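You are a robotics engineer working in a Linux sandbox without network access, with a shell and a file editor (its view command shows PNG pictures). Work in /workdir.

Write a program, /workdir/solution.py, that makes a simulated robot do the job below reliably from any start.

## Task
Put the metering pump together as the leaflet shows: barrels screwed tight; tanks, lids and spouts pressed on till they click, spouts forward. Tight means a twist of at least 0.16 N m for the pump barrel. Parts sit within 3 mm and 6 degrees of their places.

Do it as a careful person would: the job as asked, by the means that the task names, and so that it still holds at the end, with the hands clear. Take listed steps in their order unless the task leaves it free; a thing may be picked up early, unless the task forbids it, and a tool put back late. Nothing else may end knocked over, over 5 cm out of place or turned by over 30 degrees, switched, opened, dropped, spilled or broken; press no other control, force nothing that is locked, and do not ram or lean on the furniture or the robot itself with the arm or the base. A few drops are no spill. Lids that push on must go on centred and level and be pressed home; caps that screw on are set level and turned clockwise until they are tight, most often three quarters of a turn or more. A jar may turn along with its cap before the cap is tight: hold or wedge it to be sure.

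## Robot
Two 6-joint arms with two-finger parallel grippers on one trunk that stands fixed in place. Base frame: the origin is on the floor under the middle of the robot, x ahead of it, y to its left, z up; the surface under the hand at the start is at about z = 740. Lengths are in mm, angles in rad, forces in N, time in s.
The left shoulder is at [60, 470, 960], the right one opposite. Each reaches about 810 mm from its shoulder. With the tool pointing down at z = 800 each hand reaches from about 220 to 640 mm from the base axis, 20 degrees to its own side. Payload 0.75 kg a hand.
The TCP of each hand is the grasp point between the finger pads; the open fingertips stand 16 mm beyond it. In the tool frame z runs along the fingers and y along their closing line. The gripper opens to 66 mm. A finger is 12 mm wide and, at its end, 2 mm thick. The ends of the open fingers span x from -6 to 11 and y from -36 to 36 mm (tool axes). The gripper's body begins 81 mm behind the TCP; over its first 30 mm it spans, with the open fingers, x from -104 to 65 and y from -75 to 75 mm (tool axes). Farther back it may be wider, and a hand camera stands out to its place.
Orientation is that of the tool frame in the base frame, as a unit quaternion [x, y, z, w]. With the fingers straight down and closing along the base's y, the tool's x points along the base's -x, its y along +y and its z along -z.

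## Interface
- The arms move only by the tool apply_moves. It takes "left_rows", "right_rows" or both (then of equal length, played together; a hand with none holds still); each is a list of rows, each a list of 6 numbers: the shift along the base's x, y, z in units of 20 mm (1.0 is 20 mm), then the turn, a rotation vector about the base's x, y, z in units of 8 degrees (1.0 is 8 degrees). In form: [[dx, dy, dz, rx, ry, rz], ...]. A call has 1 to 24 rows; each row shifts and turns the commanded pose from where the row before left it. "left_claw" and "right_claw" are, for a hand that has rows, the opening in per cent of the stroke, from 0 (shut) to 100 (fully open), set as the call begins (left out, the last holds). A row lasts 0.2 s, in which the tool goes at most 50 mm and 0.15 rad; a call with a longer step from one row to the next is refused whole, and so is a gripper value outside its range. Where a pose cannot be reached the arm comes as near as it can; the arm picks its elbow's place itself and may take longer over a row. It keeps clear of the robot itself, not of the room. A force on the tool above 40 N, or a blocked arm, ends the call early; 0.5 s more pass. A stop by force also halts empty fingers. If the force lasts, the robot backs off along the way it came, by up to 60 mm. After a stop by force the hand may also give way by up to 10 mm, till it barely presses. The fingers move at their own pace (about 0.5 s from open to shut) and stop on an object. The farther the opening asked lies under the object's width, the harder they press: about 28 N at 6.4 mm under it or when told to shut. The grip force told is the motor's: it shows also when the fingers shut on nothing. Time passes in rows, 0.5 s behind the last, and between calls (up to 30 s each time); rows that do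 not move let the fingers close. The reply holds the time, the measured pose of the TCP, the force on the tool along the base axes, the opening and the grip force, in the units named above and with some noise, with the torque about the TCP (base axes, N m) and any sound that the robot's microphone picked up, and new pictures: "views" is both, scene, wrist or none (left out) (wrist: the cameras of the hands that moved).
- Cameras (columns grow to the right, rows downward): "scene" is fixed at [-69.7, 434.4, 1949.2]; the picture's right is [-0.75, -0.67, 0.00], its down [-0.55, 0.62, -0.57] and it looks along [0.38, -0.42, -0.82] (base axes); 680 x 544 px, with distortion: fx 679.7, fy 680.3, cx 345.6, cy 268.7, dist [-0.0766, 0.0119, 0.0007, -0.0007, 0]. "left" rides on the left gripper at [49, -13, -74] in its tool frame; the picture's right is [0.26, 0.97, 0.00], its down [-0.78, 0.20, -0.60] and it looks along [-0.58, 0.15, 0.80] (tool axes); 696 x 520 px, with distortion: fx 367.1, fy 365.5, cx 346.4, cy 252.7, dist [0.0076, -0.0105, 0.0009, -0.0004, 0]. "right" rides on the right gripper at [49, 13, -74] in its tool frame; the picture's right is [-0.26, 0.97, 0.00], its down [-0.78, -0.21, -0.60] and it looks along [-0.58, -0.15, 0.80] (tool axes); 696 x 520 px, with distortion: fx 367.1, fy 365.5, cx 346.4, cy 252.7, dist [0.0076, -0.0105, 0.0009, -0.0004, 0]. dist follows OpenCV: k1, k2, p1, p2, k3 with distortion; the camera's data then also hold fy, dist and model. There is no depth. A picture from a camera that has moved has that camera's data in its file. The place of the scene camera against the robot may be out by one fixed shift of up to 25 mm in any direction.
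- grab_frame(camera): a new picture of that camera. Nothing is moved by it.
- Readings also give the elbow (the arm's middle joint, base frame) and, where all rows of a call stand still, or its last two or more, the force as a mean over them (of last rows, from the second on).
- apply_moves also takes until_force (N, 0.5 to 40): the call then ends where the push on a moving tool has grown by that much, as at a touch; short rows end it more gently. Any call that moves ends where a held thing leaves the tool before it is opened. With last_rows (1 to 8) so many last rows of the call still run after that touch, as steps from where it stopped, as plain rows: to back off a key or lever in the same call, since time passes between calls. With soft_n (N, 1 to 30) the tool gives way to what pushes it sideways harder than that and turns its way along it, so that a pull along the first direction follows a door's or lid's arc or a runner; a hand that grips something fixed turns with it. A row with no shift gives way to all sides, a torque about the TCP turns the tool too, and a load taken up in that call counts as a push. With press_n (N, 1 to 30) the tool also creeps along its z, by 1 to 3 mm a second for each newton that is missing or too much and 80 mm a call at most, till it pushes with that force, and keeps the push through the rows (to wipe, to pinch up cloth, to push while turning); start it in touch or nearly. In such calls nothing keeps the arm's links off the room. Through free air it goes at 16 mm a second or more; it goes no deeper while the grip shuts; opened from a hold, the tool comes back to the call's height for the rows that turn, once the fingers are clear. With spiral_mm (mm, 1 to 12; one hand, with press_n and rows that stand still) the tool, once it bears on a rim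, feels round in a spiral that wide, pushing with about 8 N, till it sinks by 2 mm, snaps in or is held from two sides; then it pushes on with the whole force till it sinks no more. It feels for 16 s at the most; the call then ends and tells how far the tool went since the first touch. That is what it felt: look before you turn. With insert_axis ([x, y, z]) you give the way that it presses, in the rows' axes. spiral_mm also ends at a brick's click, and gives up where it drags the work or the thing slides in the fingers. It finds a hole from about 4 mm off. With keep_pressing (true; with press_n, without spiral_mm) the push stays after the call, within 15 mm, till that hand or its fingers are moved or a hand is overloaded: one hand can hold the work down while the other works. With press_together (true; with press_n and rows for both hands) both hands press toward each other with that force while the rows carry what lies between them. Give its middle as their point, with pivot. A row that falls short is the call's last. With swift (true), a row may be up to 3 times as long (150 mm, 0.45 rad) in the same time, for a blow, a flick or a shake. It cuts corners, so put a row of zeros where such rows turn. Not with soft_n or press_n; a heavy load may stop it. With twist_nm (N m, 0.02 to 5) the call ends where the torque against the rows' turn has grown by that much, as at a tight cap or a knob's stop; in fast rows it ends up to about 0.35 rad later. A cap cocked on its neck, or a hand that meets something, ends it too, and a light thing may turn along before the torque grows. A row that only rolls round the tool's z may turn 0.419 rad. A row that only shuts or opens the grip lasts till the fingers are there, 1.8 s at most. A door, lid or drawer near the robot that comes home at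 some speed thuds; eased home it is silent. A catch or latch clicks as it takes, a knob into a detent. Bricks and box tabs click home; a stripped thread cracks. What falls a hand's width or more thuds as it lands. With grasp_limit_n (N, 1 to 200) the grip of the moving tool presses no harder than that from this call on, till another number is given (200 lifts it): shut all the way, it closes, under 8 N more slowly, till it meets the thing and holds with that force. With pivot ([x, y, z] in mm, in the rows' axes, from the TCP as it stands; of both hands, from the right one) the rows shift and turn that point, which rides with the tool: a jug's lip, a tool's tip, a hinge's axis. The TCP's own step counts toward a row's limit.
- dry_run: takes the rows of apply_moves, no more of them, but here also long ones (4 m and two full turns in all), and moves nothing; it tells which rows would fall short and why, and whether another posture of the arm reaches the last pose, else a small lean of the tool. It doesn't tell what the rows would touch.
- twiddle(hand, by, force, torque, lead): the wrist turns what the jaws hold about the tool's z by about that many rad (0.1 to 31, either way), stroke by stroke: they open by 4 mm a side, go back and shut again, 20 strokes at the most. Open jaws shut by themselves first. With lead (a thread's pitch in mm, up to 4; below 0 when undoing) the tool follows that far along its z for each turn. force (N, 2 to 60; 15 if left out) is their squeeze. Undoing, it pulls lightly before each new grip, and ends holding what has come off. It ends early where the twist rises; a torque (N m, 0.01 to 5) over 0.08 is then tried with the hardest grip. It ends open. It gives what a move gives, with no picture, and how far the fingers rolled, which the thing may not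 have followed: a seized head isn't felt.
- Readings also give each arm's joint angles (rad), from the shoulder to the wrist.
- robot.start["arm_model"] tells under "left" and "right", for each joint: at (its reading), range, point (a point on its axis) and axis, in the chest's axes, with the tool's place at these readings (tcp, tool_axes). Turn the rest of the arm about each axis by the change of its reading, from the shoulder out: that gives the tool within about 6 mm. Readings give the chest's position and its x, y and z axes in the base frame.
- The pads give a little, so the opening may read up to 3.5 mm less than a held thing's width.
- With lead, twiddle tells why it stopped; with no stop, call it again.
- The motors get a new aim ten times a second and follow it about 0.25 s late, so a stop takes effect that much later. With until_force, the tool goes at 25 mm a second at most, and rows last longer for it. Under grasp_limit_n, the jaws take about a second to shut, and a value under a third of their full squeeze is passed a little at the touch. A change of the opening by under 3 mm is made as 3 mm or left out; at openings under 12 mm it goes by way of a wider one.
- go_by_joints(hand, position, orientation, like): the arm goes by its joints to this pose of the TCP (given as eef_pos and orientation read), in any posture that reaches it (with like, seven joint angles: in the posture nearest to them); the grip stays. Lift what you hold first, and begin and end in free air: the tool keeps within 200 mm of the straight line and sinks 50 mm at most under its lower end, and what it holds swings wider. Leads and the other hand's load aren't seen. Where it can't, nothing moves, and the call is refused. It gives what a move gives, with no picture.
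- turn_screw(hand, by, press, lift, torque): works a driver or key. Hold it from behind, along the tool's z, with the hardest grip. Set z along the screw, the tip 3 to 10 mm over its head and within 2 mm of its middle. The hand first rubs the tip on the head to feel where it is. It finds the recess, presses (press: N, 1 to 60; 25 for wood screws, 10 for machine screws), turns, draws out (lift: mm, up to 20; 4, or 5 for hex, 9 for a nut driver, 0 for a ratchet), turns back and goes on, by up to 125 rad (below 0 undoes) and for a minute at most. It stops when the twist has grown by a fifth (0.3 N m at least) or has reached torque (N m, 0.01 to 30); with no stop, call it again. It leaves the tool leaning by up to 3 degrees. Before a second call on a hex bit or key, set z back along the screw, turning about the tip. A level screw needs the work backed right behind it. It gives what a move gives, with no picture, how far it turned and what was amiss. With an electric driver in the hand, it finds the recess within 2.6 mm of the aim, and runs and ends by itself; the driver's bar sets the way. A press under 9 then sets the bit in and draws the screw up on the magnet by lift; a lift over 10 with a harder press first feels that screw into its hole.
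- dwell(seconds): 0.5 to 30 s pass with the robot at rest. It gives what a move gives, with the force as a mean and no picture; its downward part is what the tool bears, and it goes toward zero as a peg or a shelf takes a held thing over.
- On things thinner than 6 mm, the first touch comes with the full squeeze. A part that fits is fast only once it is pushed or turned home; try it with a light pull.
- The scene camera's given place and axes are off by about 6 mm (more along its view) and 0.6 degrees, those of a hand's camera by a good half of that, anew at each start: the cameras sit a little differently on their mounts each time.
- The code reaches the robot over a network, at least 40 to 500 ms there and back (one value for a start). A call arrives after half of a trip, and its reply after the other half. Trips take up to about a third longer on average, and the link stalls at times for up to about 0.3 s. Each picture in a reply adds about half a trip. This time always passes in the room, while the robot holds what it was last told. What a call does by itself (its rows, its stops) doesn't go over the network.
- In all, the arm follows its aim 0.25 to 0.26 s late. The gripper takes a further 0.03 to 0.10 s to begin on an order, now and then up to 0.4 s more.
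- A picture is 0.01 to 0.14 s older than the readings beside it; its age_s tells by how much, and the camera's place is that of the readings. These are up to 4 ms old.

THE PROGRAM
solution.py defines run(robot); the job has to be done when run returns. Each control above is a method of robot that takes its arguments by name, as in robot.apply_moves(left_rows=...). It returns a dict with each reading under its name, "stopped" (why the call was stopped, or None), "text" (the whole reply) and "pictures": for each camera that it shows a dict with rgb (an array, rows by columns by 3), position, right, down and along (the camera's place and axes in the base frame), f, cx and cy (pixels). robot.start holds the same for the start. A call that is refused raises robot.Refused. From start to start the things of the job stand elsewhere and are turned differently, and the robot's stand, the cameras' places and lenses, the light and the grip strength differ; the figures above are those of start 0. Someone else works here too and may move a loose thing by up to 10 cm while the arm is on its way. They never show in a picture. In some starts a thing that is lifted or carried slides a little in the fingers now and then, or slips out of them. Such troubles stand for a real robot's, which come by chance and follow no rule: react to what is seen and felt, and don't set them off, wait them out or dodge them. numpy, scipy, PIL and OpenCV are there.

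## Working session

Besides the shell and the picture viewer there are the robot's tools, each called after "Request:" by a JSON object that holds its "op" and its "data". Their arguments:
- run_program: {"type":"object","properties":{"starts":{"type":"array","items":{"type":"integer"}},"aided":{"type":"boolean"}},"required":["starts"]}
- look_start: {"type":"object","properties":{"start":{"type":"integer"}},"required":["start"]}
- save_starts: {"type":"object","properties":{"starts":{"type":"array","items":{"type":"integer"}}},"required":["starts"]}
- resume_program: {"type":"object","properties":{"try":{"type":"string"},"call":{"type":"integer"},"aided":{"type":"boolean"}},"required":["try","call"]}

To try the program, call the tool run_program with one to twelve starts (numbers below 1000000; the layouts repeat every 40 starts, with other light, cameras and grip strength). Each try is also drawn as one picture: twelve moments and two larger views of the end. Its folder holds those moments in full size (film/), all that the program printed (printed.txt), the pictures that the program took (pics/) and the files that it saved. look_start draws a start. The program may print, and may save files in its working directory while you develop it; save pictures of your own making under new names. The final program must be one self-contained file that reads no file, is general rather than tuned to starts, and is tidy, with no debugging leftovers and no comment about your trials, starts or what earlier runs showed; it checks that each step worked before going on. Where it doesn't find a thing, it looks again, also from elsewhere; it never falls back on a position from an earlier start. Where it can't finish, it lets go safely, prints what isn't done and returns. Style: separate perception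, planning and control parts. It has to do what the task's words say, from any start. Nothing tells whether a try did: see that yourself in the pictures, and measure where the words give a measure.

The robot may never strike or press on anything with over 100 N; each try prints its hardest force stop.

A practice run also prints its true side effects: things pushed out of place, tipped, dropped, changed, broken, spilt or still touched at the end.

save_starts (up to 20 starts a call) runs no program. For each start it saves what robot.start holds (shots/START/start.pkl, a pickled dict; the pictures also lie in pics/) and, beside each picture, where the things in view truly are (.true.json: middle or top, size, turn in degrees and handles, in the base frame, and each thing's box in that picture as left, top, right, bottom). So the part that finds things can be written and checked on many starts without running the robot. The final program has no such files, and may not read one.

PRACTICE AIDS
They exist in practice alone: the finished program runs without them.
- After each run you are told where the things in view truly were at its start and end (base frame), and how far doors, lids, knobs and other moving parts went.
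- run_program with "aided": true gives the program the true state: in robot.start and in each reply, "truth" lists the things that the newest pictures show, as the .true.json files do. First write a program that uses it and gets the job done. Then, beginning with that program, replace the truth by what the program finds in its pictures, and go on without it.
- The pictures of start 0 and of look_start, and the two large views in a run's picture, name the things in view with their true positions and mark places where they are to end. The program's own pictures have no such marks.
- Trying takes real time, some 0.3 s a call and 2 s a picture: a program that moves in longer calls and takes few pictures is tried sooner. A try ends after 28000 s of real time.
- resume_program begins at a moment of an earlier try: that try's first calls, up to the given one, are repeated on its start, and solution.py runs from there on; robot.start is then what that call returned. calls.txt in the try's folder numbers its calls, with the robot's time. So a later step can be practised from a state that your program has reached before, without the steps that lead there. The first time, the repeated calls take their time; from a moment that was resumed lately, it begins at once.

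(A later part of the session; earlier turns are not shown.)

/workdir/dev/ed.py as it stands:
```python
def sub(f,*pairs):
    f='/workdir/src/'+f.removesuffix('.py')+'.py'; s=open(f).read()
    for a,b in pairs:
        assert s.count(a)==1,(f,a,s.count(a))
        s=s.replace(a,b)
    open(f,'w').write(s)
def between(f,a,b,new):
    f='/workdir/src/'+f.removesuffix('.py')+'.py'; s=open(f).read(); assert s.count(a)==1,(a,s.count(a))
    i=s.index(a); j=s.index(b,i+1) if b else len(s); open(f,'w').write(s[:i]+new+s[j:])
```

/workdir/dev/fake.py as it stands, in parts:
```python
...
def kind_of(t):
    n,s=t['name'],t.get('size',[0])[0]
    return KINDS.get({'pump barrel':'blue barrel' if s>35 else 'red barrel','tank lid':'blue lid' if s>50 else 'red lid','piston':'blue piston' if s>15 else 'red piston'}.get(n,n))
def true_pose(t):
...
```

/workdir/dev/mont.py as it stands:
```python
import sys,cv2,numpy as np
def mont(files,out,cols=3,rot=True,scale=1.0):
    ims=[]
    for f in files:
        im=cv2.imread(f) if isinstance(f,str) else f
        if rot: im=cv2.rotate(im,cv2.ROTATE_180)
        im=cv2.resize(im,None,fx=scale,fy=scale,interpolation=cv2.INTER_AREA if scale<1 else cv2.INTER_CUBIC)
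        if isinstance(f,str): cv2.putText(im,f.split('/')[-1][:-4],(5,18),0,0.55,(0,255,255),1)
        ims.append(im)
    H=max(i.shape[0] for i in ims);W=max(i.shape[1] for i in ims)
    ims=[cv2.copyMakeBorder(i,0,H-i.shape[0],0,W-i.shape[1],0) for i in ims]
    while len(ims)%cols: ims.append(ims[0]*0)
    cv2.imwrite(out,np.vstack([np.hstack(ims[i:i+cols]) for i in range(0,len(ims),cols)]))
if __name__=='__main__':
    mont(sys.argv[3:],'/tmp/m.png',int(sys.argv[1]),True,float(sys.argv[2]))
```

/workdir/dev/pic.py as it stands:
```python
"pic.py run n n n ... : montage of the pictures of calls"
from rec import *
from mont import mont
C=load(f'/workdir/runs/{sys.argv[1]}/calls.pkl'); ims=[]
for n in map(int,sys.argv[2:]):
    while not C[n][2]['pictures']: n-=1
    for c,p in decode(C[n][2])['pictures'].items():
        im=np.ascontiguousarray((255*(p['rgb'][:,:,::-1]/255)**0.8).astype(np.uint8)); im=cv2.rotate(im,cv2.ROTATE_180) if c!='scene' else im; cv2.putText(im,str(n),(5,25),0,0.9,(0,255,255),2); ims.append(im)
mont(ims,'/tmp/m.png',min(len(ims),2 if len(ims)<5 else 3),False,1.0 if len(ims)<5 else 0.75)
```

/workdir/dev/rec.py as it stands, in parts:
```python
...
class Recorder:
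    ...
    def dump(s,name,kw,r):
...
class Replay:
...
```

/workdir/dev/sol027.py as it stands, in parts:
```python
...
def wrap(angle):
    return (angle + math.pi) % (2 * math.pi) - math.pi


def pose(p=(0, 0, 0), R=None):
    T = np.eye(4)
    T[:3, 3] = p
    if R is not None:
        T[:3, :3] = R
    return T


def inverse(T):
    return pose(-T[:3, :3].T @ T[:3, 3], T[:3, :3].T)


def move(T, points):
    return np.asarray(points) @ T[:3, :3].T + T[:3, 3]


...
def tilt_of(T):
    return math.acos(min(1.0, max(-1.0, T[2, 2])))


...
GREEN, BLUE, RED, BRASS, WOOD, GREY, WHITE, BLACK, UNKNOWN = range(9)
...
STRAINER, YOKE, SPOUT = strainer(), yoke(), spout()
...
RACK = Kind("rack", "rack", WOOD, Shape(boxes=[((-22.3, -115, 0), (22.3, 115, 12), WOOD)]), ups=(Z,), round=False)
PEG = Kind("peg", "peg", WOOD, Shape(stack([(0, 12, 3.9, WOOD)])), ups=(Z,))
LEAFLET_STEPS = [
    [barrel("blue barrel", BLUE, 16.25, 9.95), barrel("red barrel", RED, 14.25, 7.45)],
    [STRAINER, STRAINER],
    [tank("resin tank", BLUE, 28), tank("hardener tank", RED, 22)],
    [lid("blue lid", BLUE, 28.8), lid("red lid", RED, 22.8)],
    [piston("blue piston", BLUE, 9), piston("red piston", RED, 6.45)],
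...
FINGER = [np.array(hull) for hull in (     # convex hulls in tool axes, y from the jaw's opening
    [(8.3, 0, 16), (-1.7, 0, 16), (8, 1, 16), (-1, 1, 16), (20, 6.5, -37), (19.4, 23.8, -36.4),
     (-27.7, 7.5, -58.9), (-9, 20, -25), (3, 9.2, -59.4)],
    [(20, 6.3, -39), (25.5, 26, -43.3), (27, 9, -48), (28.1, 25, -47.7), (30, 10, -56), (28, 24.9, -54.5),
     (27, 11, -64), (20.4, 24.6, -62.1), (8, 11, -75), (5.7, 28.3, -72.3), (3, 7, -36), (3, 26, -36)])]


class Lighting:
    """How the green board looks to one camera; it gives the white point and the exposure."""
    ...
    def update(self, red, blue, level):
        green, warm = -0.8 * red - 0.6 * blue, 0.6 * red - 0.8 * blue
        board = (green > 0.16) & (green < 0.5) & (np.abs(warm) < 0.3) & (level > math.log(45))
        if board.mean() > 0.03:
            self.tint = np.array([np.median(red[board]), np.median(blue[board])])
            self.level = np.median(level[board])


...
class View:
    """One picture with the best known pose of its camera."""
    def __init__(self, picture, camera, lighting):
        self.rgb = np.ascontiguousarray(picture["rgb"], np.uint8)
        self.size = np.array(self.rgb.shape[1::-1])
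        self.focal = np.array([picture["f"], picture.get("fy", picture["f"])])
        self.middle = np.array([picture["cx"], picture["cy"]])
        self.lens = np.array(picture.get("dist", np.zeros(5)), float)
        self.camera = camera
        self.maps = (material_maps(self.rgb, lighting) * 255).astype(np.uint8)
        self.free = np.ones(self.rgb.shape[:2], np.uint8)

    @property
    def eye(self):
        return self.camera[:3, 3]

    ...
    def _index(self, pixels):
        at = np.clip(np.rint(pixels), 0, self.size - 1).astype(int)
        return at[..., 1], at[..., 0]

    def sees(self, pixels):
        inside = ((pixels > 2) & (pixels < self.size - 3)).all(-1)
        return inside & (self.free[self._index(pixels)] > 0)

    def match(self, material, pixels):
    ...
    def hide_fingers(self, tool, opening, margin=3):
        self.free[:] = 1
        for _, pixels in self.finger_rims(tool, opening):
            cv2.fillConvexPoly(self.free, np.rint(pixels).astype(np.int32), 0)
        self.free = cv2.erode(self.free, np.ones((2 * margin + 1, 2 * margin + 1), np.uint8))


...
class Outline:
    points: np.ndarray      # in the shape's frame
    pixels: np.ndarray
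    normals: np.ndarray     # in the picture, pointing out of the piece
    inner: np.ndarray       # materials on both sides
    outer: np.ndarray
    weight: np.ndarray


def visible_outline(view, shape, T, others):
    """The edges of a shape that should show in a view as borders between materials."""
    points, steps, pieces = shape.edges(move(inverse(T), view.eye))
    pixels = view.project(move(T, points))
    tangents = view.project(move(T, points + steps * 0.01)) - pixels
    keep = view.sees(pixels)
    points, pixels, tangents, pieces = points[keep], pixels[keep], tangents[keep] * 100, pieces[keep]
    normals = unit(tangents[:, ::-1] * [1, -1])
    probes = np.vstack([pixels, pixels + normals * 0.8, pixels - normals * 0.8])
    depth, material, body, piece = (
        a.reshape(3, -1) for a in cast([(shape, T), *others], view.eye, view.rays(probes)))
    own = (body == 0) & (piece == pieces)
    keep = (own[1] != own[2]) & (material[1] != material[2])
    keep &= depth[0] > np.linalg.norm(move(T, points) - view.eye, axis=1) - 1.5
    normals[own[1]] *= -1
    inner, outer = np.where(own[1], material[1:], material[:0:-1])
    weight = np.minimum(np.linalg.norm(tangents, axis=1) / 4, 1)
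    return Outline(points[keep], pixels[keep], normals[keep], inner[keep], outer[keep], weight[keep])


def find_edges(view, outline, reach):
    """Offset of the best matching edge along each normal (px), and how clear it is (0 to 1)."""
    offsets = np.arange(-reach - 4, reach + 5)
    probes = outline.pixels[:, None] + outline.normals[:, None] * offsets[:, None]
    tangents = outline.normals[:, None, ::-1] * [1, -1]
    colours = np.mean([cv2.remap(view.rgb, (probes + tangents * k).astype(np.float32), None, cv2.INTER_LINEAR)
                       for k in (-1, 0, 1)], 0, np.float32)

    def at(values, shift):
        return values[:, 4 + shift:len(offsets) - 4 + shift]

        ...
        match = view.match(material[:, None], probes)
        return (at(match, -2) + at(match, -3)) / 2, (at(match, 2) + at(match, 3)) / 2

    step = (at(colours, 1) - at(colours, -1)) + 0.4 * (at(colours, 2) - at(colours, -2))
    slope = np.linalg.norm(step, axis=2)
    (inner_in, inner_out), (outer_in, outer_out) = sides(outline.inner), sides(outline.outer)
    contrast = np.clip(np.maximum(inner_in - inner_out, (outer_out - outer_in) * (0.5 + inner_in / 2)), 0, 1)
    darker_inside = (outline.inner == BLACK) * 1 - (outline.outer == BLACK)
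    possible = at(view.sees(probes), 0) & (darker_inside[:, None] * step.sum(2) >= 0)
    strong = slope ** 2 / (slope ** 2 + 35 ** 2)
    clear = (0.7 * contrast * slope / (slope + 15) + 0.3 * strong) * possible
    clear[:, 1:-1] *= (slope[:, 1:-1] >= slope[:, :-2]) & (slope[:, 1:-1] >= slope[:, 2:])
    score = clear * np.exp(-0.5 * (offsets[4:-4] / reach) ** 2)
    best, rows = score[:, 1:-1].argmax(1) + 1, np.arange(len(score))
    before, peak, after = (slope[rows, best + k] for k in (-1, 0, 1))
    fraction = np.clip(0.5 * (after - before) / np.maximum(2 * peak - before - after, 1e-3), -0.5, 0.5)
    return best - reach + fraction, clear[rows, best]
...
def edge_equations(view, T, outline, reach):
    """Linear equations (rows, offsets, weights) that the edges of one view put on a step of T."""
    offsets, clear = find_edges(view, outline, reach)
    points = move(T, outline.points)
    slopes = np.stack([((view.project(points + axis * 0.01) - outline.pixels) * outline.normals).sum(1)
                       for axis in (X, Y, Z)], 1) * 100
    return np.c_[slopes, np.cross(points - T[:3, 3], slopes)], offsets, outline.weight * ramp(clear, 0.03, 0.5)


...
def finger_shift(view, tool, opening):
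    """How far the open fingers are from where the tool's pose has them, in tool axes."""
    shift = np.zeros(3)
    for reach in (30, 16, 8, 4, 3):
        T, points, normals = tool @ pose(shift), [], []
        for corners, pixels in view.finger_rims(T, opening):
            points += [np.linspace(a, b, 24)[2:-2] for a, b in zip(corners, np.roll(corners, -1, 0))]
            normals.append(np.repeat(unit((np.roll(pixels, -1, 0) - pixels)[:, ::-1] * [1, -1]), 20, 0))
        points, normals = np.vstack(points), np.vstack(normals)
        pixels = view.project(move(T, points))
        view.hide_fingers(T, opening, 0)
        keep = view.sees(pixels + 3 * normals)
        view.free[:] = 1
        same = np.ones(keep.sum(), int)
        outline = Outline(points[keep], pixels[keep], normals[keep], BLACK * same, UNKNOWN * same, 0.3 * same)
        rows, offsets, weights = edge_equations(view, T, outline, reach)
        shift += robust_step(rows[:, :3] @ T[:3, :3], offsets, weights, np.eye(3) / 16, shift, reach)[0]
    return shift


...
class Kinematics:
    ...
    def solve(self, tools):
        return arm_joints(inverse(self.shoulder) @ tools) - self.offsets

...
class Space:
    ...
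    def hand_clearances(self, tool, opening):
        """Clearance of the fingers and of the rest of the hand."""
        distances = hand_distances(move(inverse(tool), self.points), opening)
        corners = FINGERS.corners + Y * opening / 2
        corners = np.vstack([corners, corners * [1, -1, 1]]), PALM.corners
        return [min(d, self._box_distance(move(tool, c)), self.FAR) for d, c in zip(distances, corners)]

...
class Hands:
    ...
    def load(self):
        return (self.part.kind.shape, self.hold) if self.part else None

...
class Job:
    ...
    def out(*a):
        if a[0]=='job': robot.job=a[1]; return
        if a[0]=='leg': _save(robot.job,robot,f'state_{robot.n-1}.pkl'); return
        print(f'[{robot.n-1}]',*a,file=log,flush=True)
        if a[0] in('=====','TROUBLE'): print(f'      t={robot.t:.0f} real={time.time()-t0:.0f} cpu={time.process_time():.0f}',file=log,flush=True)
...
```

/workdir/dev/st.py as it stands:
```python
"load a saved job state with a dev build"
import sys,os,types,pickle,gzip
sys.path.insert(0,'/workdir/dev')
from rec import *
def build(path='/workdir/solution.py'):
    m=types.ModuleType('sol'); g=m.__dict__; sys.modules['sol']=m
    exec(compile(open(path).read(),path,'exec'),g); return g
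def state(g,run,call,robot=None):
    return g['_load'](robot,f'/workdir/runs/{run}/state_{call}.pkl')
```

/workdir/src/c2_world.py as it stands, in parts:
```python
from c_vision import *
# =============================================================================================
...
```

```bash
cd /workdir/runs; grep -n -B22 -A12 "TROUBLE" 027_start13/log.txt | cut -c1-250 | grep -v "refit.*False" | head -120
```

```text
16-[55]   found resin tank 0.58
17-[55]   found hardener tank 0.66
18-[55]   found blue lid 0.75
19-[55]   found red lid 0.74
20-[55]   found blue barrel 0.85
21-[55]   found red barrel 0.89
22-[55]   found rack 0.64
23-[55]   found blue piston 0.46
24-[55]   found red piston 0.54
25-[55]   found yoke 0.72
26-[55]   found spout 0.49
27-[55]   found spout 0.43
28-[55]   found strainer 0.43
29-[55]   found strainer 0.41
30-[55]   found peg 0.47
31-[55]   found peg 0.44
32-[55] ===== red barrel -1 13.7 [('right', 120, 28.5, [223, -195, 4]), ('right', 120, 28.5, [70, -286, 16]), ('right', 50, 28.5, [70, -286, 16]), ('right', 50, 28.5, [-18, -45, 30])]
33-      t=145 real=307 cpu=74
34-[57]    refit red barrel 0.93 0.94 65 True [-0.06 -0.26 -0.97  0.01  0.99 -0.04]
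35-[57]    refit hardener tank 0.75 0.79 109 True [ 0.11 -0.01 -0.28 -0.39 -0.19 -0.  ]
37-[60]    refit red barrel 0.99 1.0 104 True [ 0.39 -0.55 -1.17  0.02  1.25 -0.15]
38:[62] TROUBLE a place is out of the right arm's reach
39-      t=190 real=332 cpu=74
40-[62] ===== red barrel -1 16.6 [('right', -130, 28.5, [223, -195, 3]), ('right', -130, 28.5, [70, -286, 16]), ('right', 50, 28.5, [70, -286, 16]), ('right', 50, 28.5, [-18, -45, 30])]
41-      t=190 real=334 cpu=76
42-[66]    refit red barrel 0.96 0.97 68 True [-0.75  0.39  0.09 -0.   -0.1  -0.19]
44-[66]    refit red lid 0.89 0.9 38 True [-0.48 -2.01 -0.19  0.13 -0.25  0.  ]
45-[70]    refit red barrel 0.92 0.93 100 True [ 0.54  0.07  0.48 -0.   -0.   -0.19]
46-[73]    reached [ 5.2   1.25 14.13  0.59 -1.57 -0.02]
47-[74]     settle [ 5.43  3.63 14.97] [ 1.34 -2.03 -0.28]
48-[75]     settle [ 6.18 -2.42 15.42] [ 0.94 -2.38  0.01]
49-[76]     settle [ 2.23  5.05 16.47] [ 1.82 -2.71 -0.41]
50-[77]     settle [-0.68  7.15 15.49] [ 3.31 -2.68 -1.53]
51-[78]     settle [-1.4   9.4  13.85] [ 3.51 -2.61 -1.5 ]
52-[79]     settle [-2.13  9.51 13.98] [ 3.93 -2.83 -1.05]
53-[80]     settle [ 0.4   8.9  10.75] [ 4.03 -2.87 -1.21]
54:[81] TROUBLE the right arm was stopped (stopped in row 6 (right hand): the force on the tool passed its limit at 40 N (the readings are from after the stop); the commanded pose is now the measured one)
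55-      t=235 real=370 cpu=77
56-[81] ===== red barrel -1 15.4 [('right', -120, 28.5, [224, -195, 4]), ('right', -120, 28.5, [70, -286, 16]), ('right', 50, 28.5, [70, -286, 16]), ('right', 50, 28.5, [-18, -45, 30])]
57-      t=235 real=373 cpu=79
58-[85]       TRUTH strainer [81, -215, 6] foot -2.0 tilt 90 yaw -53; pump barrel [253, -192, 5] foot -18.0 tilt 92 yaw -90
59-[85]    refit red barrel 0.97 0.98 67 True [-1.34  2.33  0.06  0.   -0.17  1.43]
61-[85]    refit red lid 0.84 0.85 41 True [-0.46 -1.83 -0.26  0.1  -0.21  0.  ]
62-[89]    refit red barrel 0.93 0.94 102 True [-0.53  2.19  0.18  0.    0.03  1.87]
63-[92]    reached [-1.27 -0.52 -1.06 -0.03  0.3   0.15]
64-[94]    shut 28.1 28.5 32.8 [ 0.31 -1.77  0.12 -0.26 -0.06  0.14]
65-[95]       TRUTH pump barrel [254, -194, 7] foot -16.0 tilt 91 yaw -90
66-[95]    standing 0.82 75 [ 1.56  0.53  0.84 -0.01 -0.33 -0.78]
--
273-[387]   -->  -1 [ 51.79 -45.15  29.72] 0.3
274-[387]    aside [ 0.   0.  35.7]
275-[390]       TRUTH strainer [51, -43, 81] foot 64.0 tilt 1 yaw -134
276-[390]    held 0.73 37 [-0.08  0.   -0.13  0.04  0.2   0.  ] | moved 0.75 38 [-0.07  0.03 -0.1   0.15  0.15 -0.03]
277-[390]    base 0.89 197 [-0.58 -0.31 -0.85  0.16  0.01  0.07]
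278-[393]       TRUTH strainer [51, -46, 68] foot 51.0 tilt 0 yaw -134
279-[393]    held 0.66 29 [ 0.09  0.03 -0.23 -0.01 -0.03  0.  ] | moved 0.66 29 [ 0.11  0.03 -0.4  -0.24  0.09  0.02]
280-[393]    base 0.76 151 [ 0.26  0.02 -0.08  0.   -0.01 -0.08]
281-[395]     settle [-0.21  0.2  -2.14] [ 0.16 -0.1  -0.17]
282-[396]     settle [-1.17  0.05 -0.09] [-0.03  0.24 -0.04]
283-[397]     settle [-0.57  0.07 -0.99] [-0.04  0.24  0.01]
284-[398]     settle [ 0.03  0.06 -0.01] [-0.02  0.17  0.1 ]
285-[399]     lower 11.2 [-0.19 -0.11 11.61] [2.4 3.3 3.5] 
286-[400]     lower 9.2 [-0.13 -0.12  9.79] [1.3 0.9 3.1] 
287-[401]     lower 7.2 [-0.44 -0.7   7.51] [-2.6 -1.8  3.3] 
288-[402]     lower 5.2 [-0.11 -0.26  5.79] [2.6 3.  3.4] 
289-[403]     lower 3.2 [-0.15 -0.47  4.49] [0.3 1.9 3.1] 
290-[404]     lower 1.2 [-0.04 -0.14  2.48] [1.8 2.  3.5] 
291-[405]     lower -0.8 [-0.29 -0.45  0.74] [-4.3 -4.6  4.3] 
292-[406]     lower -2.8 [0.27 0.38 0.6 ] [4.9 4.5 8.9] 
293-[410]       TRUTH strainer [52, -45, 47] foot 30.0 tilt 0 yaw -134
294-[410]    refit strainer 0.55 0.63 67 True [-0.42 -0.23  1.65 -0.75  0.8   0.  ]
295:[410] TROUBLE the strainer cannot be brought to its place
296-      t=890 real=1198 cpu=105
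297-[420]   found strainer 0.71
298-[420] ===== strainer 1 12.5 [('right', 80, 12, [67, -224, 6]), ('right', 80, 12, [-14, -323, 5]), ('right', 50, 12, [-14, -323, 5]), ('right', 50, 12, [51, 44, 29])]
299-      t=925 real=1232 cpu=114
300-[422]    refit strainer 0.82 0.9 54 True [-1.15 -1.   -0.06 -0.1   0.14 -1.55]
301-[422]    refit hardener tank 0.62 0.68 122 True [-0.76 -0.13 -0.38  0.11  0.24  0.  ]
302-[422]    refit red lid 0.94 0.95 45 True [-1.44 -1.19 -0.29 -0.17  0.15  0.  ]
305-[425]    refit strainer 0.41 0.43 80 True [-1.12 -0.86 -0.36 -0.14  0.18 -1.03]
306-[428]    reached [-0.18 -0.75  0.44  0.09  0.02  0.29]
307-[430]    shut 10.1 12 32.9 [-0.34 -1.17 -0.1   0.14  0.18  0.34]
```

```bash
cd /workdir/runs; grep -n -B42 -A25 "did not go home" 027_start20/log.txt | cut -c1-200
```

```text
447-[556]     settle [0.15 0.19 0.47] [-0.13 -0.15  0.16]
448-[557]     lower 48.4 [ 0.64  0.48 49.68] [2.3 3.3 3.5] 
449-[558]     lower 46.4 [ 0.84  0.47 47.59] [2.  2.2 2.9] 
450-[559]     lower 44.4 [ 0.69  0.62 46.39] [2. 2. 4.] 
451-[560]     lower 42.4 [ 1.59  0.78 45.81] [3.  3.9 6.9] 
452-[561]       TRUTH piston [-17, 45, 131] foot 86.0 tilt 1 yaw 60
453-[561]    held 0.5 97 [-0.85 -0.34 -0.03 -0.26  0.69  0.  ] | moved 0.5 97 [-0.87 -0.35  0.01 -0.24  0.68  0.  ]
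454-[561]    base 0.97 91 [ 0.4   0.02  0.06 -0.   -0.01 -0.06]
455-[561]    refit blue barrel 0.5 0.55 60 True [-0.07 -0.04  0.1  -0.03 -0.   -0.  ]
456-[561]    standing 0.49 96 [-0.6  -0.4   1.72  0.54 -0.62 -0.  ]
457-[561]    missed [ 0.01 -0.08 47.27]
458-[564]     settle [-1.98 -1.03 -2.22] [-0.32  0.35  0.06]
459-[565]     settle [0.45 0.62 1.12] [-0.26 -0.07  0.22]
460-[566]     settle [-0.34 -0.08  0.3 ] [-0.21  0.16  0.21]
461-[567]     lower 48.2 [-0.12 -0.03 49.39] [2.2 2.9 3.1] 
462-[568]     lower 46.2 [ 0.11  0.05 47.73] [1.  0.8 5.5] 
463-[569]     lower 44.2 [ 0.82  0.66 47.43] [3.5 4.1 6.4] 
464-[570]       TRUTH piston [-16, 46, 128] foot 82.0 tilt 3 yaw 60
465-[570]    held 0.49 84 [-0.85 -0.74 -0.04 -0.68  0.77  0.  ] | moved 0.58 88 [-0.47 -0.45 -1.33 -1.09  1.27 -0.  ]
466-[570]    base 0.97 102 [-0.02  0.07 -0.06 -0.02 -0.01 -0.01]
467-[570]    refit blue barrel 0.68 0.74 58 True [-0.24 -0.14  0.05  0.06 -0.07  0.  ]
468-[570]    missed [-0.17 -0.43 44.29]
469-[573]     settle [-0.77  0.18 -1.62] [ 0.05  0.1  -0.13]
470-[574]     settle [-0.16 -0.42 -1.61] [-0.37 -0.07 -0.  ]
471-[575]     settle [1.47 0.02 1.09] [ 0.03 -0.15 -0.03]
472-[576]     settle [-0.14  0.28  0.19] [-0.08  0.02 -0.09]
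473-[577]     lower 48.1 [ 1.25  0.85 48.69] [1.8 2.9 3.4] 
474-[578]     lower 46.1 [ 1.52  1.16 48.4 ] [2.6 3.6 7.6] 
475-[579]     lower 44.1 [ 1.08  0.88 45.5 ] [1.9 4.1 3.9] 
476-[580]     lower 42.1 [ 1.31  0.98 43.6 ] [2.4 3.2 3.5] 
477-[581]     lower 40.1 [ 1.14  1.03 41.28] [1.7 2.4 3.1] 
478-[582]     lower 35.1 [ 1.13  0.84 35.87] [2.7 3.2 4. ] 
479-[583]     lower 30.1 [ 1.09  0.99 32.98] [1.4 1.6 6. ] 
480-[584]     lower 25.1 [ 1.97  1.62 32.33] [ 2.   2.1 14.6] 
481-[585]     press 4 [ 1.96  1.52 32.23] [-3.42 -3.27 13.11] 
482-[586]     press 8 [ 2.07  1.49 32.1 ] [-5.04 -5.89 15.53] 
483-[587]     press 12 [ 2.24  1.46 31.81] [-0.61 -0.5  19.81] 
484-[588]     wiggle [ 1.63  1.13 31.48] [-9.12 -9.36 14.  ] 
485-[589]     wiggle [ 1.64  1.1  31.38] [-6.69 -8.53 14.52] 
486-[590]     wiggle [ 1.84  1.17 31.02] [ 4.21  4.62 17.55] 
487-[591]     wiggle [ 2.04  0.89 30.51] [ 4.01  5.37 16.93] 
488-[592]     wiggle [ 1.97  0.8  30.34] [-8.99 -9.91 10.54] 
489:[593] TROUBLE the blue piston did not go home
490-      t=1124 real=1472 cpu=77
491-[595]       TRUTH piston [-14, 46, 143] foot 97.0 tilt 3 yaw 59
492-[595]    held 0.54 109 [-2.38 -1.44 -0.24 -1.48  2.37  0.  ] | moved 0.57 114 [-2.02 -1.21 -1.34 -1.94  2.83 -0.03]
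493-[595]   -->  1 [-17.73  44.49  40.98] 0.6
494-[595]    aside [-43.5   11.52  72.4 ]
495-[597]       TRUTH piston [-62, 56, 156] foot 110.0 tilt 1 yaw 89
496-[597]    held 0.62 140 [-1.28 -2.54 -0.23 -2.48  1.2  -0.01] | moved 0.61 138 [-1.12 -2.16 -1.2  -2.95  1.47 -0.06]
497-[597]    base 0.99 102 [-0.25  0.09  0.16 -0.07 -0.04  0.01]
498-[597]    refit blue barrel 0.68 0.71 85 True [0.05 0.09 0.12 0.01 0.01 0.  ]
499-[600]       TRUTH piston [-18, 46, 140] foot 94.0 tilt 2 yaw 89
500-[600]    held 0.64 135 [-1.27 -2.48 -0.37 -2.56  1.27  0.  ] | moved 0.65 139 [-1.13 -2.15 -1.25 -3.02  1.49 -0.04]
501-[600]    base 0.95 70 [ 0.19  0.26  0.17 -0.   -0.02  0.02]
502-[600]    refit blue barrel 0.7 0.75 65 True [ 0.14 -0.17  0.08  0.06  0.02  0.  ]
503-[602]     settle [-0.22 -0.55 -3.53] [-0.43  0.1   0.34]
504-[603]     settle [0.78 1.51 4.21] [ 0.01 -0.24  0.29]
505-[604]     settle [0.26 0.21 0.05] [ 0.06 -0.22  0.24]
506-[605]     lower 47.9 [ 0.1  -1.19 46.49] [-5.1 -4.9  1.3] 
507-[606]     lower 45.9 [ 0.8  -0.53 46.41] [2.6 2.6 3. ] 
508-[607]     lower 43.9 [ 0.06 -0.43 45.09] [2.  2.7 3.3] 
509-[608]     lower 41.9 [ 0.28 -0.12 42.99] [-0.3  0.4  3.2] 
510-[609]     lower 39.9 [ 0.31 -0.32 40.57] [2.2 2.8 3. ] 
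511-[610]     lower 34.9 [ 0.12  0.1  36.55] [0.9 1.3 3.9] 
512-[611]     lower 29.9 [ 0.   -0.07 32.05] [1.  1.5 3.5] 
513-[612]     lower 24.9 [ 0.38 -0.1  26.96] [1.3 0.5 4.7] 
514-[613]     lower 19.9 [ 0.28 -0.14 21.65] [0.3 2.1 4. ] 
```

```bash
cd /workdir/dev; python pic.py 027_start13 57 60 66 70 85 89; python - <<'E'
from st import *
g=build('sol027.py')
print(sorted(int(f[6:-4]) for f in os.listdir('/workdir/runs/027_start13') if f.startswith('state'))[:5])
job=state(g,'027_start13',81)
for p in job.world.parts+job.world.holders: print(p.kind.name,p.pose[:3,3])
arm=job.hands.arms[1]
for T in arm.failed:
    print(T, arm.kinematics.solve(T))
    for p in job.world.parts:
        d=g['Space']([p.body]).hand_clearances(T,45)
        if min(d)<34: print(p.kind.name,d, g['move'](g['inverse'](T),p.centre))
    print('board',g['Space']([(g['BOARD'],np.eye(4))]).hand_clearances(T,45), g['Space']([job.world.leaflet]).hand_clearances(T,45))
E
```

```text
[55, 62, 81, 111, 259]
blue barrel [ 55.22 194.94  -0.19]
red barrel [ 224.08 -195.76    4.03]
strainer [ -34.24 -188.86    0.29]
strainer [ -56.66 -311.11    5.85]
resin tank [190.03 197.88   0.1 ]
hardener tank [ 196.31 -357.37   -1.07]
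blue lid [141.14 345.75  -0.81]
red lid [ 143.52 -130.05    0.48]
blue piston [ -65.05 -199.62    0.35]
red piston [ -65.05 -259.53    0.77]
yoke [ 33.68 330.39  -1.55]
spout [-74.15 228.69   0.33]
spout [-76.5  314.94  -0.31]
rack [ -66.02 -289.68    0.76]
peg [-50.19 301.04  -2.28]
peg [-50.66 369.91  -0.69]
[[  -0.87    0.01    0.5   254.34]
 [   0.01    1.     -0.01 -195.61]
 [  -0.5    -0.     -0.87   11.07]
 [   0.      0.      0.      1.  ]] [ 0.48  1.21  0.61 -0.3   0.84  0.68]
red barrel [np.float64(7.5339186531268085), 35.0] [ 5.12 -0.64  5.99]
red lid [35.0, np.float64(19.741537471458997)] [ 97.26  64.39 -54.53]
board [np.float64(31.811444835642433), 35.0] [35.0, 35.0]
[[   0.78   -0.01    0.62  249.83]
 [  -0.01   -1.     -0.01 -196.18]
 [   0.62    0.     -0.78    5.88]
 [   0.      0.      0.      1.  ]] [ 0.5   1.1   0.91 -0.56  0.57 -2.19]
red barrel [np.float64(8.343172212725392), 35.0] [0.78 0.02 3.89]
red lid [np.float64(32.97748996627254), np.float64(17.94657473396657)] [-81.22 -64.73 -70.04]
board [np.float64(15.58605781357869), np.float64(8.259815480592241)] [35.0, 35.0]
```

View /tmp/m.png

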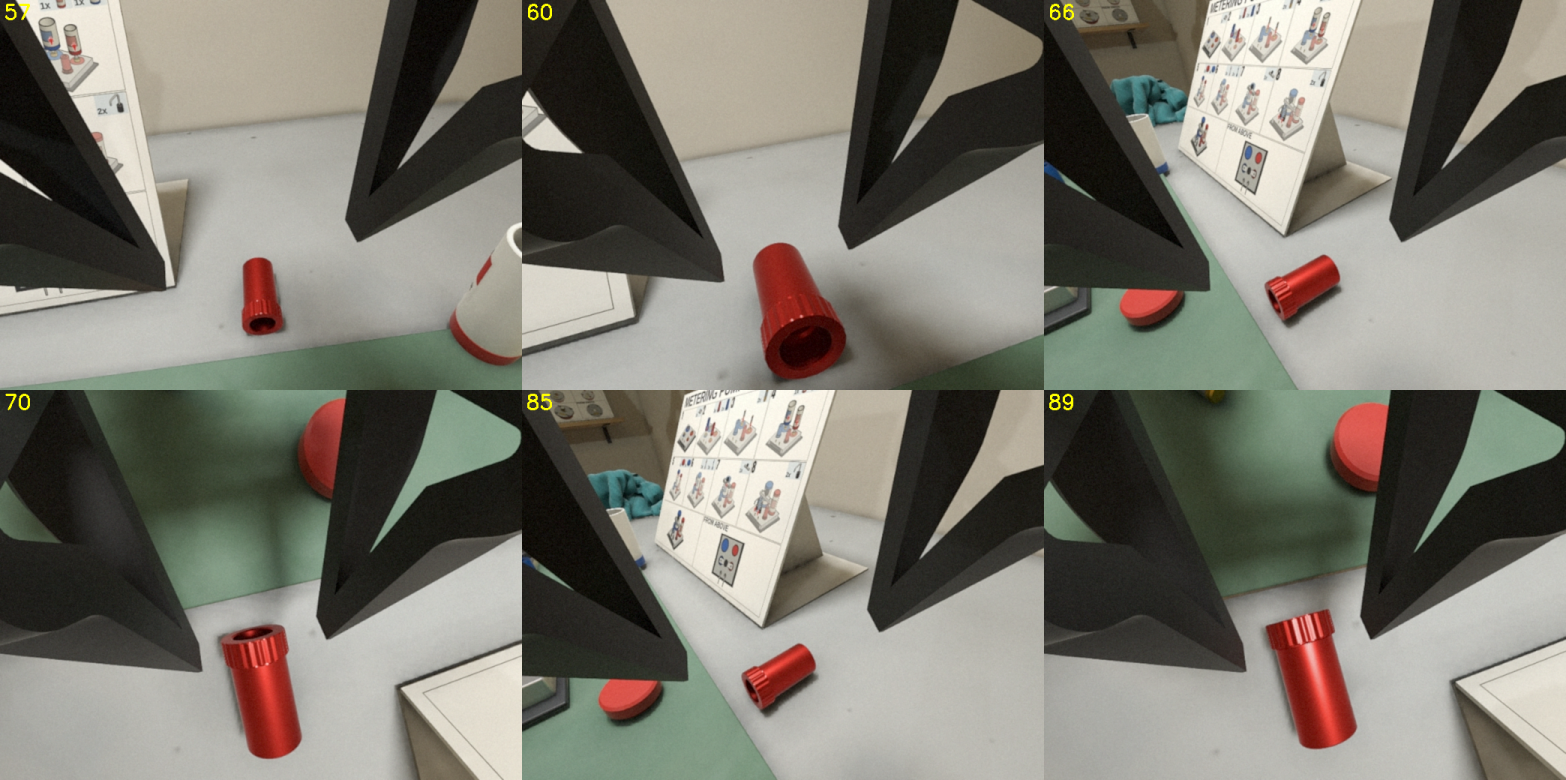

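```bash
cd /workdir/dev; cat > harvest.py <<'E'
"harvest.py BUILD RUN...: replays runs and stores the arguments of the single-view fits in runs/RUN/fits.pkl"
from st import *
src=os.path.abspath(sys.argv[1])
for run in sys.argv[2:]:
    os.makedirs(f'/tmp/replay{os.getpid()}',exist_ok=True); os.chdir(f'/tmp/replay{os.getpid()}')
    g=build(src); r=Replay(run); out=[]
    names={id(g[k]):k for k in ('BASE','BOARD','TABLE','LEAFLET','LEAFLET_ROOM')}
    for kind in [k for s in g['LEAFLET_STEPS'] for k in s]+[g['RACK'],g['PEG']]: names[id(kind.shape)]=kind.name
    V=g['View']; init=V.__init__; hide=V.hide_fingers
    def __init__(s,picture,camera,lighting): s.meta=dict(n=r.n-1,light=(lighting.tint,lighting.level)); init(s,picture,camera,lighting)
    def hide_fingers(s,tool,opening,margin=3): s.meta.update(tool=tool,opening=opening); hide(s,tool,opening,margin)
    V.__init__=__init__; V.hide_fingers=hide_fingers
    def note(what,view,name,others,**kw):
        out.append(dict(what=what,run=run,name=name,camera=view.camera,others=[(names[id(s)],T) for s,T in others],truth=r.calls[view.meta['n']][2].get('truth'),**view.meta,**kw))
    fh,rf,fs=g['fit_held'],g['refit'],g['fit_standing']
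    def fit_held(view,shape,start,pads,others):
        res=fh(view,shape,start,pads,others); note('held',view,names[id(shape)],others,start=start,pads=pads,got=res[0].pose,moved=res[1],share=res[0].share); return res
    def refit(view,part,others,shift,turn):
        res=rf(view,part,others,shift,turn); note('refit',view,part.kind.name,others,start=part.pose,shift=shift,turn=turn,got=res[0].pose,merit=res[1],caller=sys._getframe(1).f_code.co_name); return res
    def fit_standing(view,kind,start,height,doubt,others):
        res=fs(view,kind,start,height,doubt,others); note('standing',view,kind.name,others,start=start,height=height,doubt=doubt,got=res.pose,share=res.share); return res
    g.update(fit_held=fit_held,refit=refit,fit_standing=fit_standing,_save=lambda *a:None)
    try: g['run'](r)
    except Replay.End: print('end of the record at',r.n)
    need={f['n'] for f in out}
    pickle.dump(dict(fits=out,pics={n:next(iter(r.calls[n][2]['pictures'].values())) for n in need},B=pickle.load(open(f'/workdir/runs/{run}/B.pkl','rb')) if os.path.exists(f'/workdir/runs/{run}/B.pkl') else None),open(f'/workdir/runs/{run}/fits.pkl','wb'))
    print(run,len(out),r.n,len(r.calls),flush=True)
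E
export OMP_NUM_THREADS=1
(timeout 2000 python -u harvest.py sol027.py 027_start2 027_start15 027_start0 027_start13 > /tmp/h1.log 2>&1 &) ; (timeout 2000 python -u harvest.py sol027.py 027_start20 027_start8 027_start10 > /tmp/h2.log 2>&1 &); sleep 5; python - <<'E'
from rec import *
C=load('/workdir/runs/027_start2/calls.pkl')
for t in C[716][2]['truth']:
    if t['name']=='spout': print(t)
print(C[0][2]['arm_model']['left'])
E
```

```text
{'name': 'spout', 'centre': [364.0, 420.0, 785.0], 'size': [20.0, 62.0, 70.0], 'yaw': -90.0, 'tilt': 0, 'foot_top_z': [750.0, 820.0]}
{'name': 'spout', 'centre': [345.0, 33.0, 845.0], 'size': [20.0, 62.0, 70.0], 'yaw': -97.0, 'tilt': 1, 'foot_top_z': [810.0, 881.0]}
{'at': [0.68696, 0.04992, 0.0, 1.43396, -0.00087, 1.67063, 0.68539], 'range': [[-3.05433, 3.05433], [-1.81514, 1.22173], [0.0, 0.0], [0.03491, 3.10669], [-3.05433, 3.05433], [-1.8326, 2.19911], [-3.05433, 3.05433]], 'point': [[60.0, 470.0, -48.0], [60.0, 470.0, 0.0], [60.0, 470.0, 0.0], [117.6, 422.8, 296.6], [271.6, 296.4, 314.0], [348.6, 233.2, 322.7], [347.6, 234.1, 218.0]], 'axis': [[0.0, 0.0, -1.0], [0.6342, 0.7731, 0.0], [0.0, 0.0, 0.0], [0.6342, 0.7731, 0.0], [-0.7702, 0.6318, -0.0868], [0.6342, 0.7732, 0.0008], [0.0095, -0.0088, 0.9999]], 'slides': [False, False, False, False, False, False, False], 'tcp': [346.8, 235.0, 123.0], 'tool_axes': [[-1.0, 0.0008, 0.0087], [0.0009, 1.0, 0.0088], [-0.0087, 0.0088, -0.9999]]}
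```

```bash
cd /workdir/dev; python - <<'E'
from rec import *
C=load('/workdir/runs/027_start8/calls.pkl')
for n in list(range(570,580))+list(range(1225,1239)):
    print(n,C[n][2]['left_joint angles'],[l for l in C[n][2]['text'].split('\n') if 'reach' in l])
import glob
for f in sorted(glob.glob('/workdir/runs/02[37]_*/calls.pkl')):
    for n,c in enumerate(load(f)):
        for l in c[2].get('text','').split('\n'):
            if 'reach' in l: print(f[14:27],n,l[:250])
E
```

```text
570 [0.569, 1.225, 0.0, 0.522, 0.682, 0.649, -0.841] []
571 [0.569, 1.22, 0.0, 0.546, 0.693, 0.635, -0.852] []
572 [0.569, 1.227, 0.0, 0.525, 0.682, 0.648, -0.84] []
573 [0.567, 1.225, 0.0, 0.527, 0.688, 0.646, -0.85] []
574 [0.569, 1.218, 0.0, 0.546, 0.691, 0.637, -0.853] []
575 [0.569, 1.227, 0.0, 0.531, 0.681, 0.644, -0.84] []
576 [0.569, 1.222, 0.0, 0.541, 0.686, 0.637, -0.846] []
577 [0.569, 1.222, 0.0, 0.541, 0.688, 0.635, -0.848] []
578 [0.569, 1.223, 0.0, 0.545, 0.696, 0.628, -0.859] []
579 [0.569, 1.196, 0.0, 0.559, 0.686, 0.649, -0.843] []
1225 [0.979, 1.204, 0.0, 0.506, -0.524, 0.955, 0.935] []
1226 [0.983, 1.204, 0.0, 0.508, -0.531, 0.949, 0.942] []
1227 [0.981, 1.204, 0.0, 0.513, -0.532, 0.944, 0.948] []
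1228 [0.981, 1.204, 0.0, 0.513, -0.534, 0.942, 0.948] []
1229 [0.981, 1.204, 0.0, 0.515, -0.536, 0.941, 0.949] []
1230 [0.983, 1.204, 0.0, 0.515, -0.538, 0.941, 0.949] []
1231 [0.983, 1.204, 0.0, 0.487, -0.532, 0.969, 0.939] []
1232 [0.983, 1.21, 0.0, 0.494, -0.524, 0.963, 0.941] []
1233 [0.981, 1.216, 0.0, 0.489, -0.518, 0.963, 0.929] []
1234 [0.981, 1.229, 0.0, 0.471, -0.517, 0.972, 0.925] []
1235 [0.979, 1.225, 0.0, 0.452, -0.51, 0.991, 0.915] []
1236 [0.983, 1.223, 0.0, 0.464, -0.515, 0.979, 0.918] []
1237 [0.981, 1.22, 0.0, 0.457, -0.513, 0.988, 0.918] []
1238 [0.983, 1.241, 0.0, 0.426, -0.51, 1.004, 0.913] []
023_start17/c 84 left hand out of reach, approached as far as the arm can: row 2 (row 2: the arm would meet the robot's body; short by 5.0 mm and 0.0 rad)
023_start17/c 91 left hand out of reach, approached as far as the arm can: row 2 (row 2: the arm would meet the robot's body; short by 3.0 mm and 0.0 rad)
023_start17/c 98 left hand out of reach, approached as far as the arm can: row 2 (row 2: the arm would meet the robot's body; short by 3.0 mm and 0.0 rad)
023_start17/c 105 left hand out of reach, approached as far as the arm can: row 2 (row 2: the arm would meet the robot's body; short by 6.0 mm and 0.0 rad)
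023_start17/c 112 left hand out of reach, approached as far as the arm can: row 2 (row 2: the arm would meet the robot's body; short by 5.0 mm and 0.0 rad)
023_start17/c 119 left hand out of reach, approached as far as the arm can: row 2 (row 2: the arm would meet the robot's body; short by 3.0 mm and 0.0 rad)
023_start17/c 126 left hand out of reach, approached as far as the arm can: row 2 (row 2: the arm would meet the robot's body; short by 3.0 mm and 0.0 rad)
023_start17/c 133 left hand out of reach, approached as far as the arm can: row 2 (row 2: the arm would meet the robot's body; short by 5.0 mm and 0.0 rad)
023_start17/c 140 left hand out of reach, approached as far as the arm can: row 2 (row 2: the arm would meet the robot's body; short by 4.0 mm and 0.0 rad)
023_start17/c 147 left hand out of reach, approached as far as the arm can: row 2 (row 2: the arm would meet the robot's body; short by 4.0 mm and 0.0 rad)
023_start17/c 154 left hand out of reach, approached as far as the arm can: row 2 (row 2: the arm would meet the robot's body; short by 4.0 mm and 0.0 rad)
023_start17/c 161 left hand out of reach, approached as far as the arm can: row 2 (row 2: the arm would meet the robot's body; short by 4.0 mm and 0.0 rad)
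023_start17/c 168 left hand out of reach, approached as far as the arm can: row 2 (row 2: the arm would meet the robot's body; short by 3.0 mm and 0.0 rad)
023_start17/c 175 left hand out of reach, approached as far as the arm can: row 2 (row 2: the arm would meet the robot's body; short by 4.0 mm and 0.0 rad)
023_start17/c 182 left hand out of reach, approached as far as the arm can: row 2 (row 2: the arm would meet the robot's body; short by 5.0 mm and 0.0 rad)
023_start17/c 189 left hand out of reach, approached as far as the arm can: row 2 (row 2: the arm would meet the robot's body; short by 5.0 mm and 0.0 rad)
023_start17/c 196 left hand out of reach, approached as far as the arm can: row 2 (row 2: the arm would meet the robot's body; short by 4.0 mm and 0.0 rad)
023_start17/c 203 left hand out of reach, approached as far as the arm can: row 2 (row 2: the arm would meet the robot's body; short by 4.0 mm and 0.0 rad)
023_start17/c 210 left hand out of reach, approached as far as the arm can: row 2 (row 2: the arm would meet the robot's body; short by 4.0 mm and 0.0 rad)
023_start17/c 217 left hand out of reach, approached as far as the arm can: row 2 (row 2: the arm would meet the robot's body; short by 5.0 mm and 0.0 rad)
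023_start17/c 224 left hand out of reach, approached as far as the arm can: row 2 (row 2: the arm would meet the robot's body; short by 5.0 mm and 0.0 rad)
023_start17/c 231 left hand out of reach, approached as far as the arm can: row 2 (row 2: the arm would meet the robot's body; short by 3.0 mm and 0.0 rad)
023_start17/c 238 left hand out of reach, approached as far as the arm can: row 2 (row 2: the arm would meet the robot's body; short by 7.0 mm and 0.0 rad)
023_start17/c 245 left hand out of reach, approached as far as the arm can: row 2 (row 2: the arm would meet the robot's body; short by 5.0 mm and 0.0 rad)
027_start17/c 162 right hand out of reach, approached as far as the arm can: row 1 (row 1: the arm can't take that pose from this posture; short by 0.0 mm and 0.052 rad)
```

```bash
cd /workdir/dev; cat /tmp/h1.log /tmp/h2.log | grep -v Setback; cp -r ../src /workdir/dev/src027; python - <<'E'
from ed import *
sub('c_vision',
("""(3, 7, -36), (3, 26, -36)])]
""","""(3, 7, -36), (3, 26, -36)])]
FINGER_PLANES = [ConvexHull(hull).equations for hull in FINGER]
NEAR = 90.0         # nearer edges are searched for in coarser steps than pixels
"""),
("""        self.free = np.ones(self.rgb.shape[:2], np.uint8)

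    @property""","""        self.free = np.ones(self.rgb.shape[:2], np.uint8)
        self.hand = None        # the tool's pose and the opening, if the fingers show

    @property"""),
("""    def sees(self, pixels):
        inside = ((pixels > 2) & (pixels < self.size - 3)).all(-1)
        return inside & (self.free[self._index(pixels)] > 0)
""","""    def sees(self, pixels, before_fingers=False):
        inside = ((pixels > 2) & (pixels < self.size - 3)).all(-1)
        return inside & ((self.free[self._index(pixels)] > 0) | before_fingers)

    def before_fingers(self, points):
        \"\"\"Which points have a finger right behind them.\"\"\"
        meets = np.full(len(points), np.inf)
        if self.hand and np.linalg.norm(points - self.eye, axis=1).min() < NEAR:
            local = move(inverse(self.hand[0]), np.vstack([self.eye, points]))
            for planes, side in itertools.product(FINGER_PLANES, (1, -1)):
                beyond = (local * [1, side, 1] - Y * self.hand[1] / 2) @ planes[:, :3].T + planes[:, 3] - 0.7
                slope = beyond[1:] - beyond[0] + 1e-12
                enter = np.where(slope < 0, -beyond[0] / slope, 0).max(1)
                leave = np.where(slope > 0, -beyond[0] / slope, np.inf).min(1)
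                meets = np.minimum(meets, np.where(enter < leave, enter, np.inf))
        return np.isfinite(meets) & (meets > 1.03)
"""),
("""        self.free[:] = 1
        for _, pixels in""","""        self.hand, self.free[:] = (tool, opening), 1
        for _, pixels in"""),
("""    normals: np.ndarray     # in the picture, pointing out of the piece
    inner: np.ndarray       # materials on both sides
    outer: np.ndarray
    weight: np.ndarray
""","""    normals: np.ndarray     # steps in the picture that point out of the piece
    inner: np.ndarray       # materials on both sides
    outer: np.ndarray
    weight: np.ndarray
    before_fingers: np.ndarray
"""),
("""    keep = view.sees(pixels)
    points, pixels, tangents, pieces = points[keep], pixels[keep], tangents[keep] * 100, pieces[keep]
""","""    front = view.before_fingers(move(T, points))
    keep = view.sees(pixels, front)
    points, pixels, tangents, pieces, front = (a[keep] for a in (points, pixels, tangents * 100, pieces, front))
"""),
("""    own = (body == 0) & (piece == pieces)
    keep = (own[1] != own[2]) & (material[1] != material[2])
    keep &= depth[0] > np.linalg.norm(move(T, points) - view.eye, axis=1) - 1.5
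    normals[own[1]] *= -1
    inner, outer = np.where(own[1], material[1:], material[:0:-1])
    weight = np.minimum(np.linalg.norm(tangents, axis=1) / 4, 1)
    return Outline(points[keep], pixels[keep], normals[keep], inner[keep], outer[keep], weight[keep])
""","""    material[front & (body != 0)] = BLACK
    own, distance = (body == 0) & (piece == pieces), np.linalg.norm(move(T, points) - view.eye, axis=1)
    keep = (own[1] != own[2]) & (material[1] != material[2]) & (depth[0] > distance - 1.5)
    coarseness = np.maximum(NEAR / distance, 1)
    normals *= np.where(own[1], -coarseness, coarseness)[:, None]
    inner, outer = np.where(own[1], material[1:], material[:0:-1])
    weight = np.minimum(np.linalg.norm(tangents, axis=1) / 4 / coarseness, 1)
    return Outline(*(a[keep] for a in (points, pixels, normals, inner, outer, weight, front)))
"""),
("along each normal (px), and","along each normal (in its steps), and"),
("at(view.sees(probes), 0)","at(view.sees(probes, outline.before_fingers[:, None]), 0)"),
("""                       for axis in (X, Y, Z)], 1) * 100
""","""                       for axis in (X, Y, Z)], 1) * 100 / (outline.normals ** 2).sum(1, keepdims=True)
"""),
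("UNKNOWN * same, 0.3 * same)","UNKNOWN * same, 0.3 * same, same < 0)"),
)
E
cat > fitset.py <<'E'
"dataset of recorded single-view fits, with the code in src"
import sys,pickle,cv2,glob,time; sys.path.insert(0,'/workdir/src'); sys.path.insert(0,'/workdir/dev')
from k_job import *
np.set_printoptions(precision=2,suppress=True,linewidth=200)
KINDS={k.name:k for k in [k for s in LEAFLET_STEPS for k in s]+[RACK,PEG]}
SHAPES={**{n:k.shape for n,k in KINDS.items()},**{n:globals()[n] for n in ('BASE','BOARD','TABLE','LEAFLET','LEAFLET_ROOM')}}
TN={'barrel':'pump barrel','lid':'tank lid','piston':'piston','spout':'spout','yoke':'yoke','strainer':'strainer'}
def fits(runs,what=None,name=None,ns=None):
    for run in runs:
        D=pickle.load(open(f'/workdir/runs/{run}/fits.pkl','rb'))
        for f in D['fits']:
            if what and f['what']!=what or name and name not in f['name'] or ns and f['n'] not in ns: continue
            p=D['pics'][f['n']]; L=Lighting(); L.tint,L.level=f['light']
            v=View({**p,'rgb':cv2.imdecode(p['rgb'],1)},f['camera'],L); v.hide_fingers(f['tool'],f['opening'])
            kind=KINDS[f['name']]; c=move(f['start'],kind.shape.centre)
            ts=[t for t in f['truth'] or [] if t['name']==TN.get(kind.family,kind.name)]
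            t=min(ts,key=lambda t:np.linalg.norm(t['centre']-D['B']-c),default=None)
            yield {**f,'view':v,'kind':kind,'others':[(SHAPES[s],T) for s,T in f['others']],'true':t and dict(c=t['centre']-D['B'],tilt=t['tilt'],yaw=t['yaw'])}
def err(f,T):
    "centre error, tilt error, yaw error"
    t=f['true']
    if not t: return np.full(5,np.nan)
    yaw=0 if f['kind'].round or t['tilt']>45 else np.degrees(wrap(math.atan2(T[1,1],T[0,1])-math.radians(180+t['yaw'])))
    if f['kind'] is YOKE: yaw=(yaw+90)%180-90
    return np.r_[move(T,f['kind'].shape.centre)-t['c'],np.degrees(tilt_of(T))-t['tilt'],yaw]
def draw(f,*Ts):
    v=f['view']; im=np.ascontiguousarray((255*(v.rgb[:,:,::-1]/255)**0.8).astype(np.uint8))
    for T,col in zip(Ts,((0,0,255),(0,255,0),(255,255,0))):
        for p in visible_outline(v,f['kind'].shape,T,f['others']).pixels: cv2.circle(im,tuple(np.rint(p).astype(int).tolist()),1,col,-1)
    im=cv2.rotate(im,cv2.ROTATE_180); cv2.putText(im,f"{f['run'][4:]} {f['n']}",(5,25),0,0.8,(0,255,255),2); return im
E
sleep 200; cat /tmp/h1.log /tmp/h2.log | grep -v Setback
```

```text
The metering pump is assembled.
027_start2 153 833 833
The metering pump is assembled.
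027_start20 165 878 878
The metering pump is assembled.
027_start2 153 833 833
The metering pump is assembled.
027_start20 165 878 878
Giving up: a place is out of the left arm's reach.
Not mounted: spout, spout.
027_start8 200 1239 1239
```

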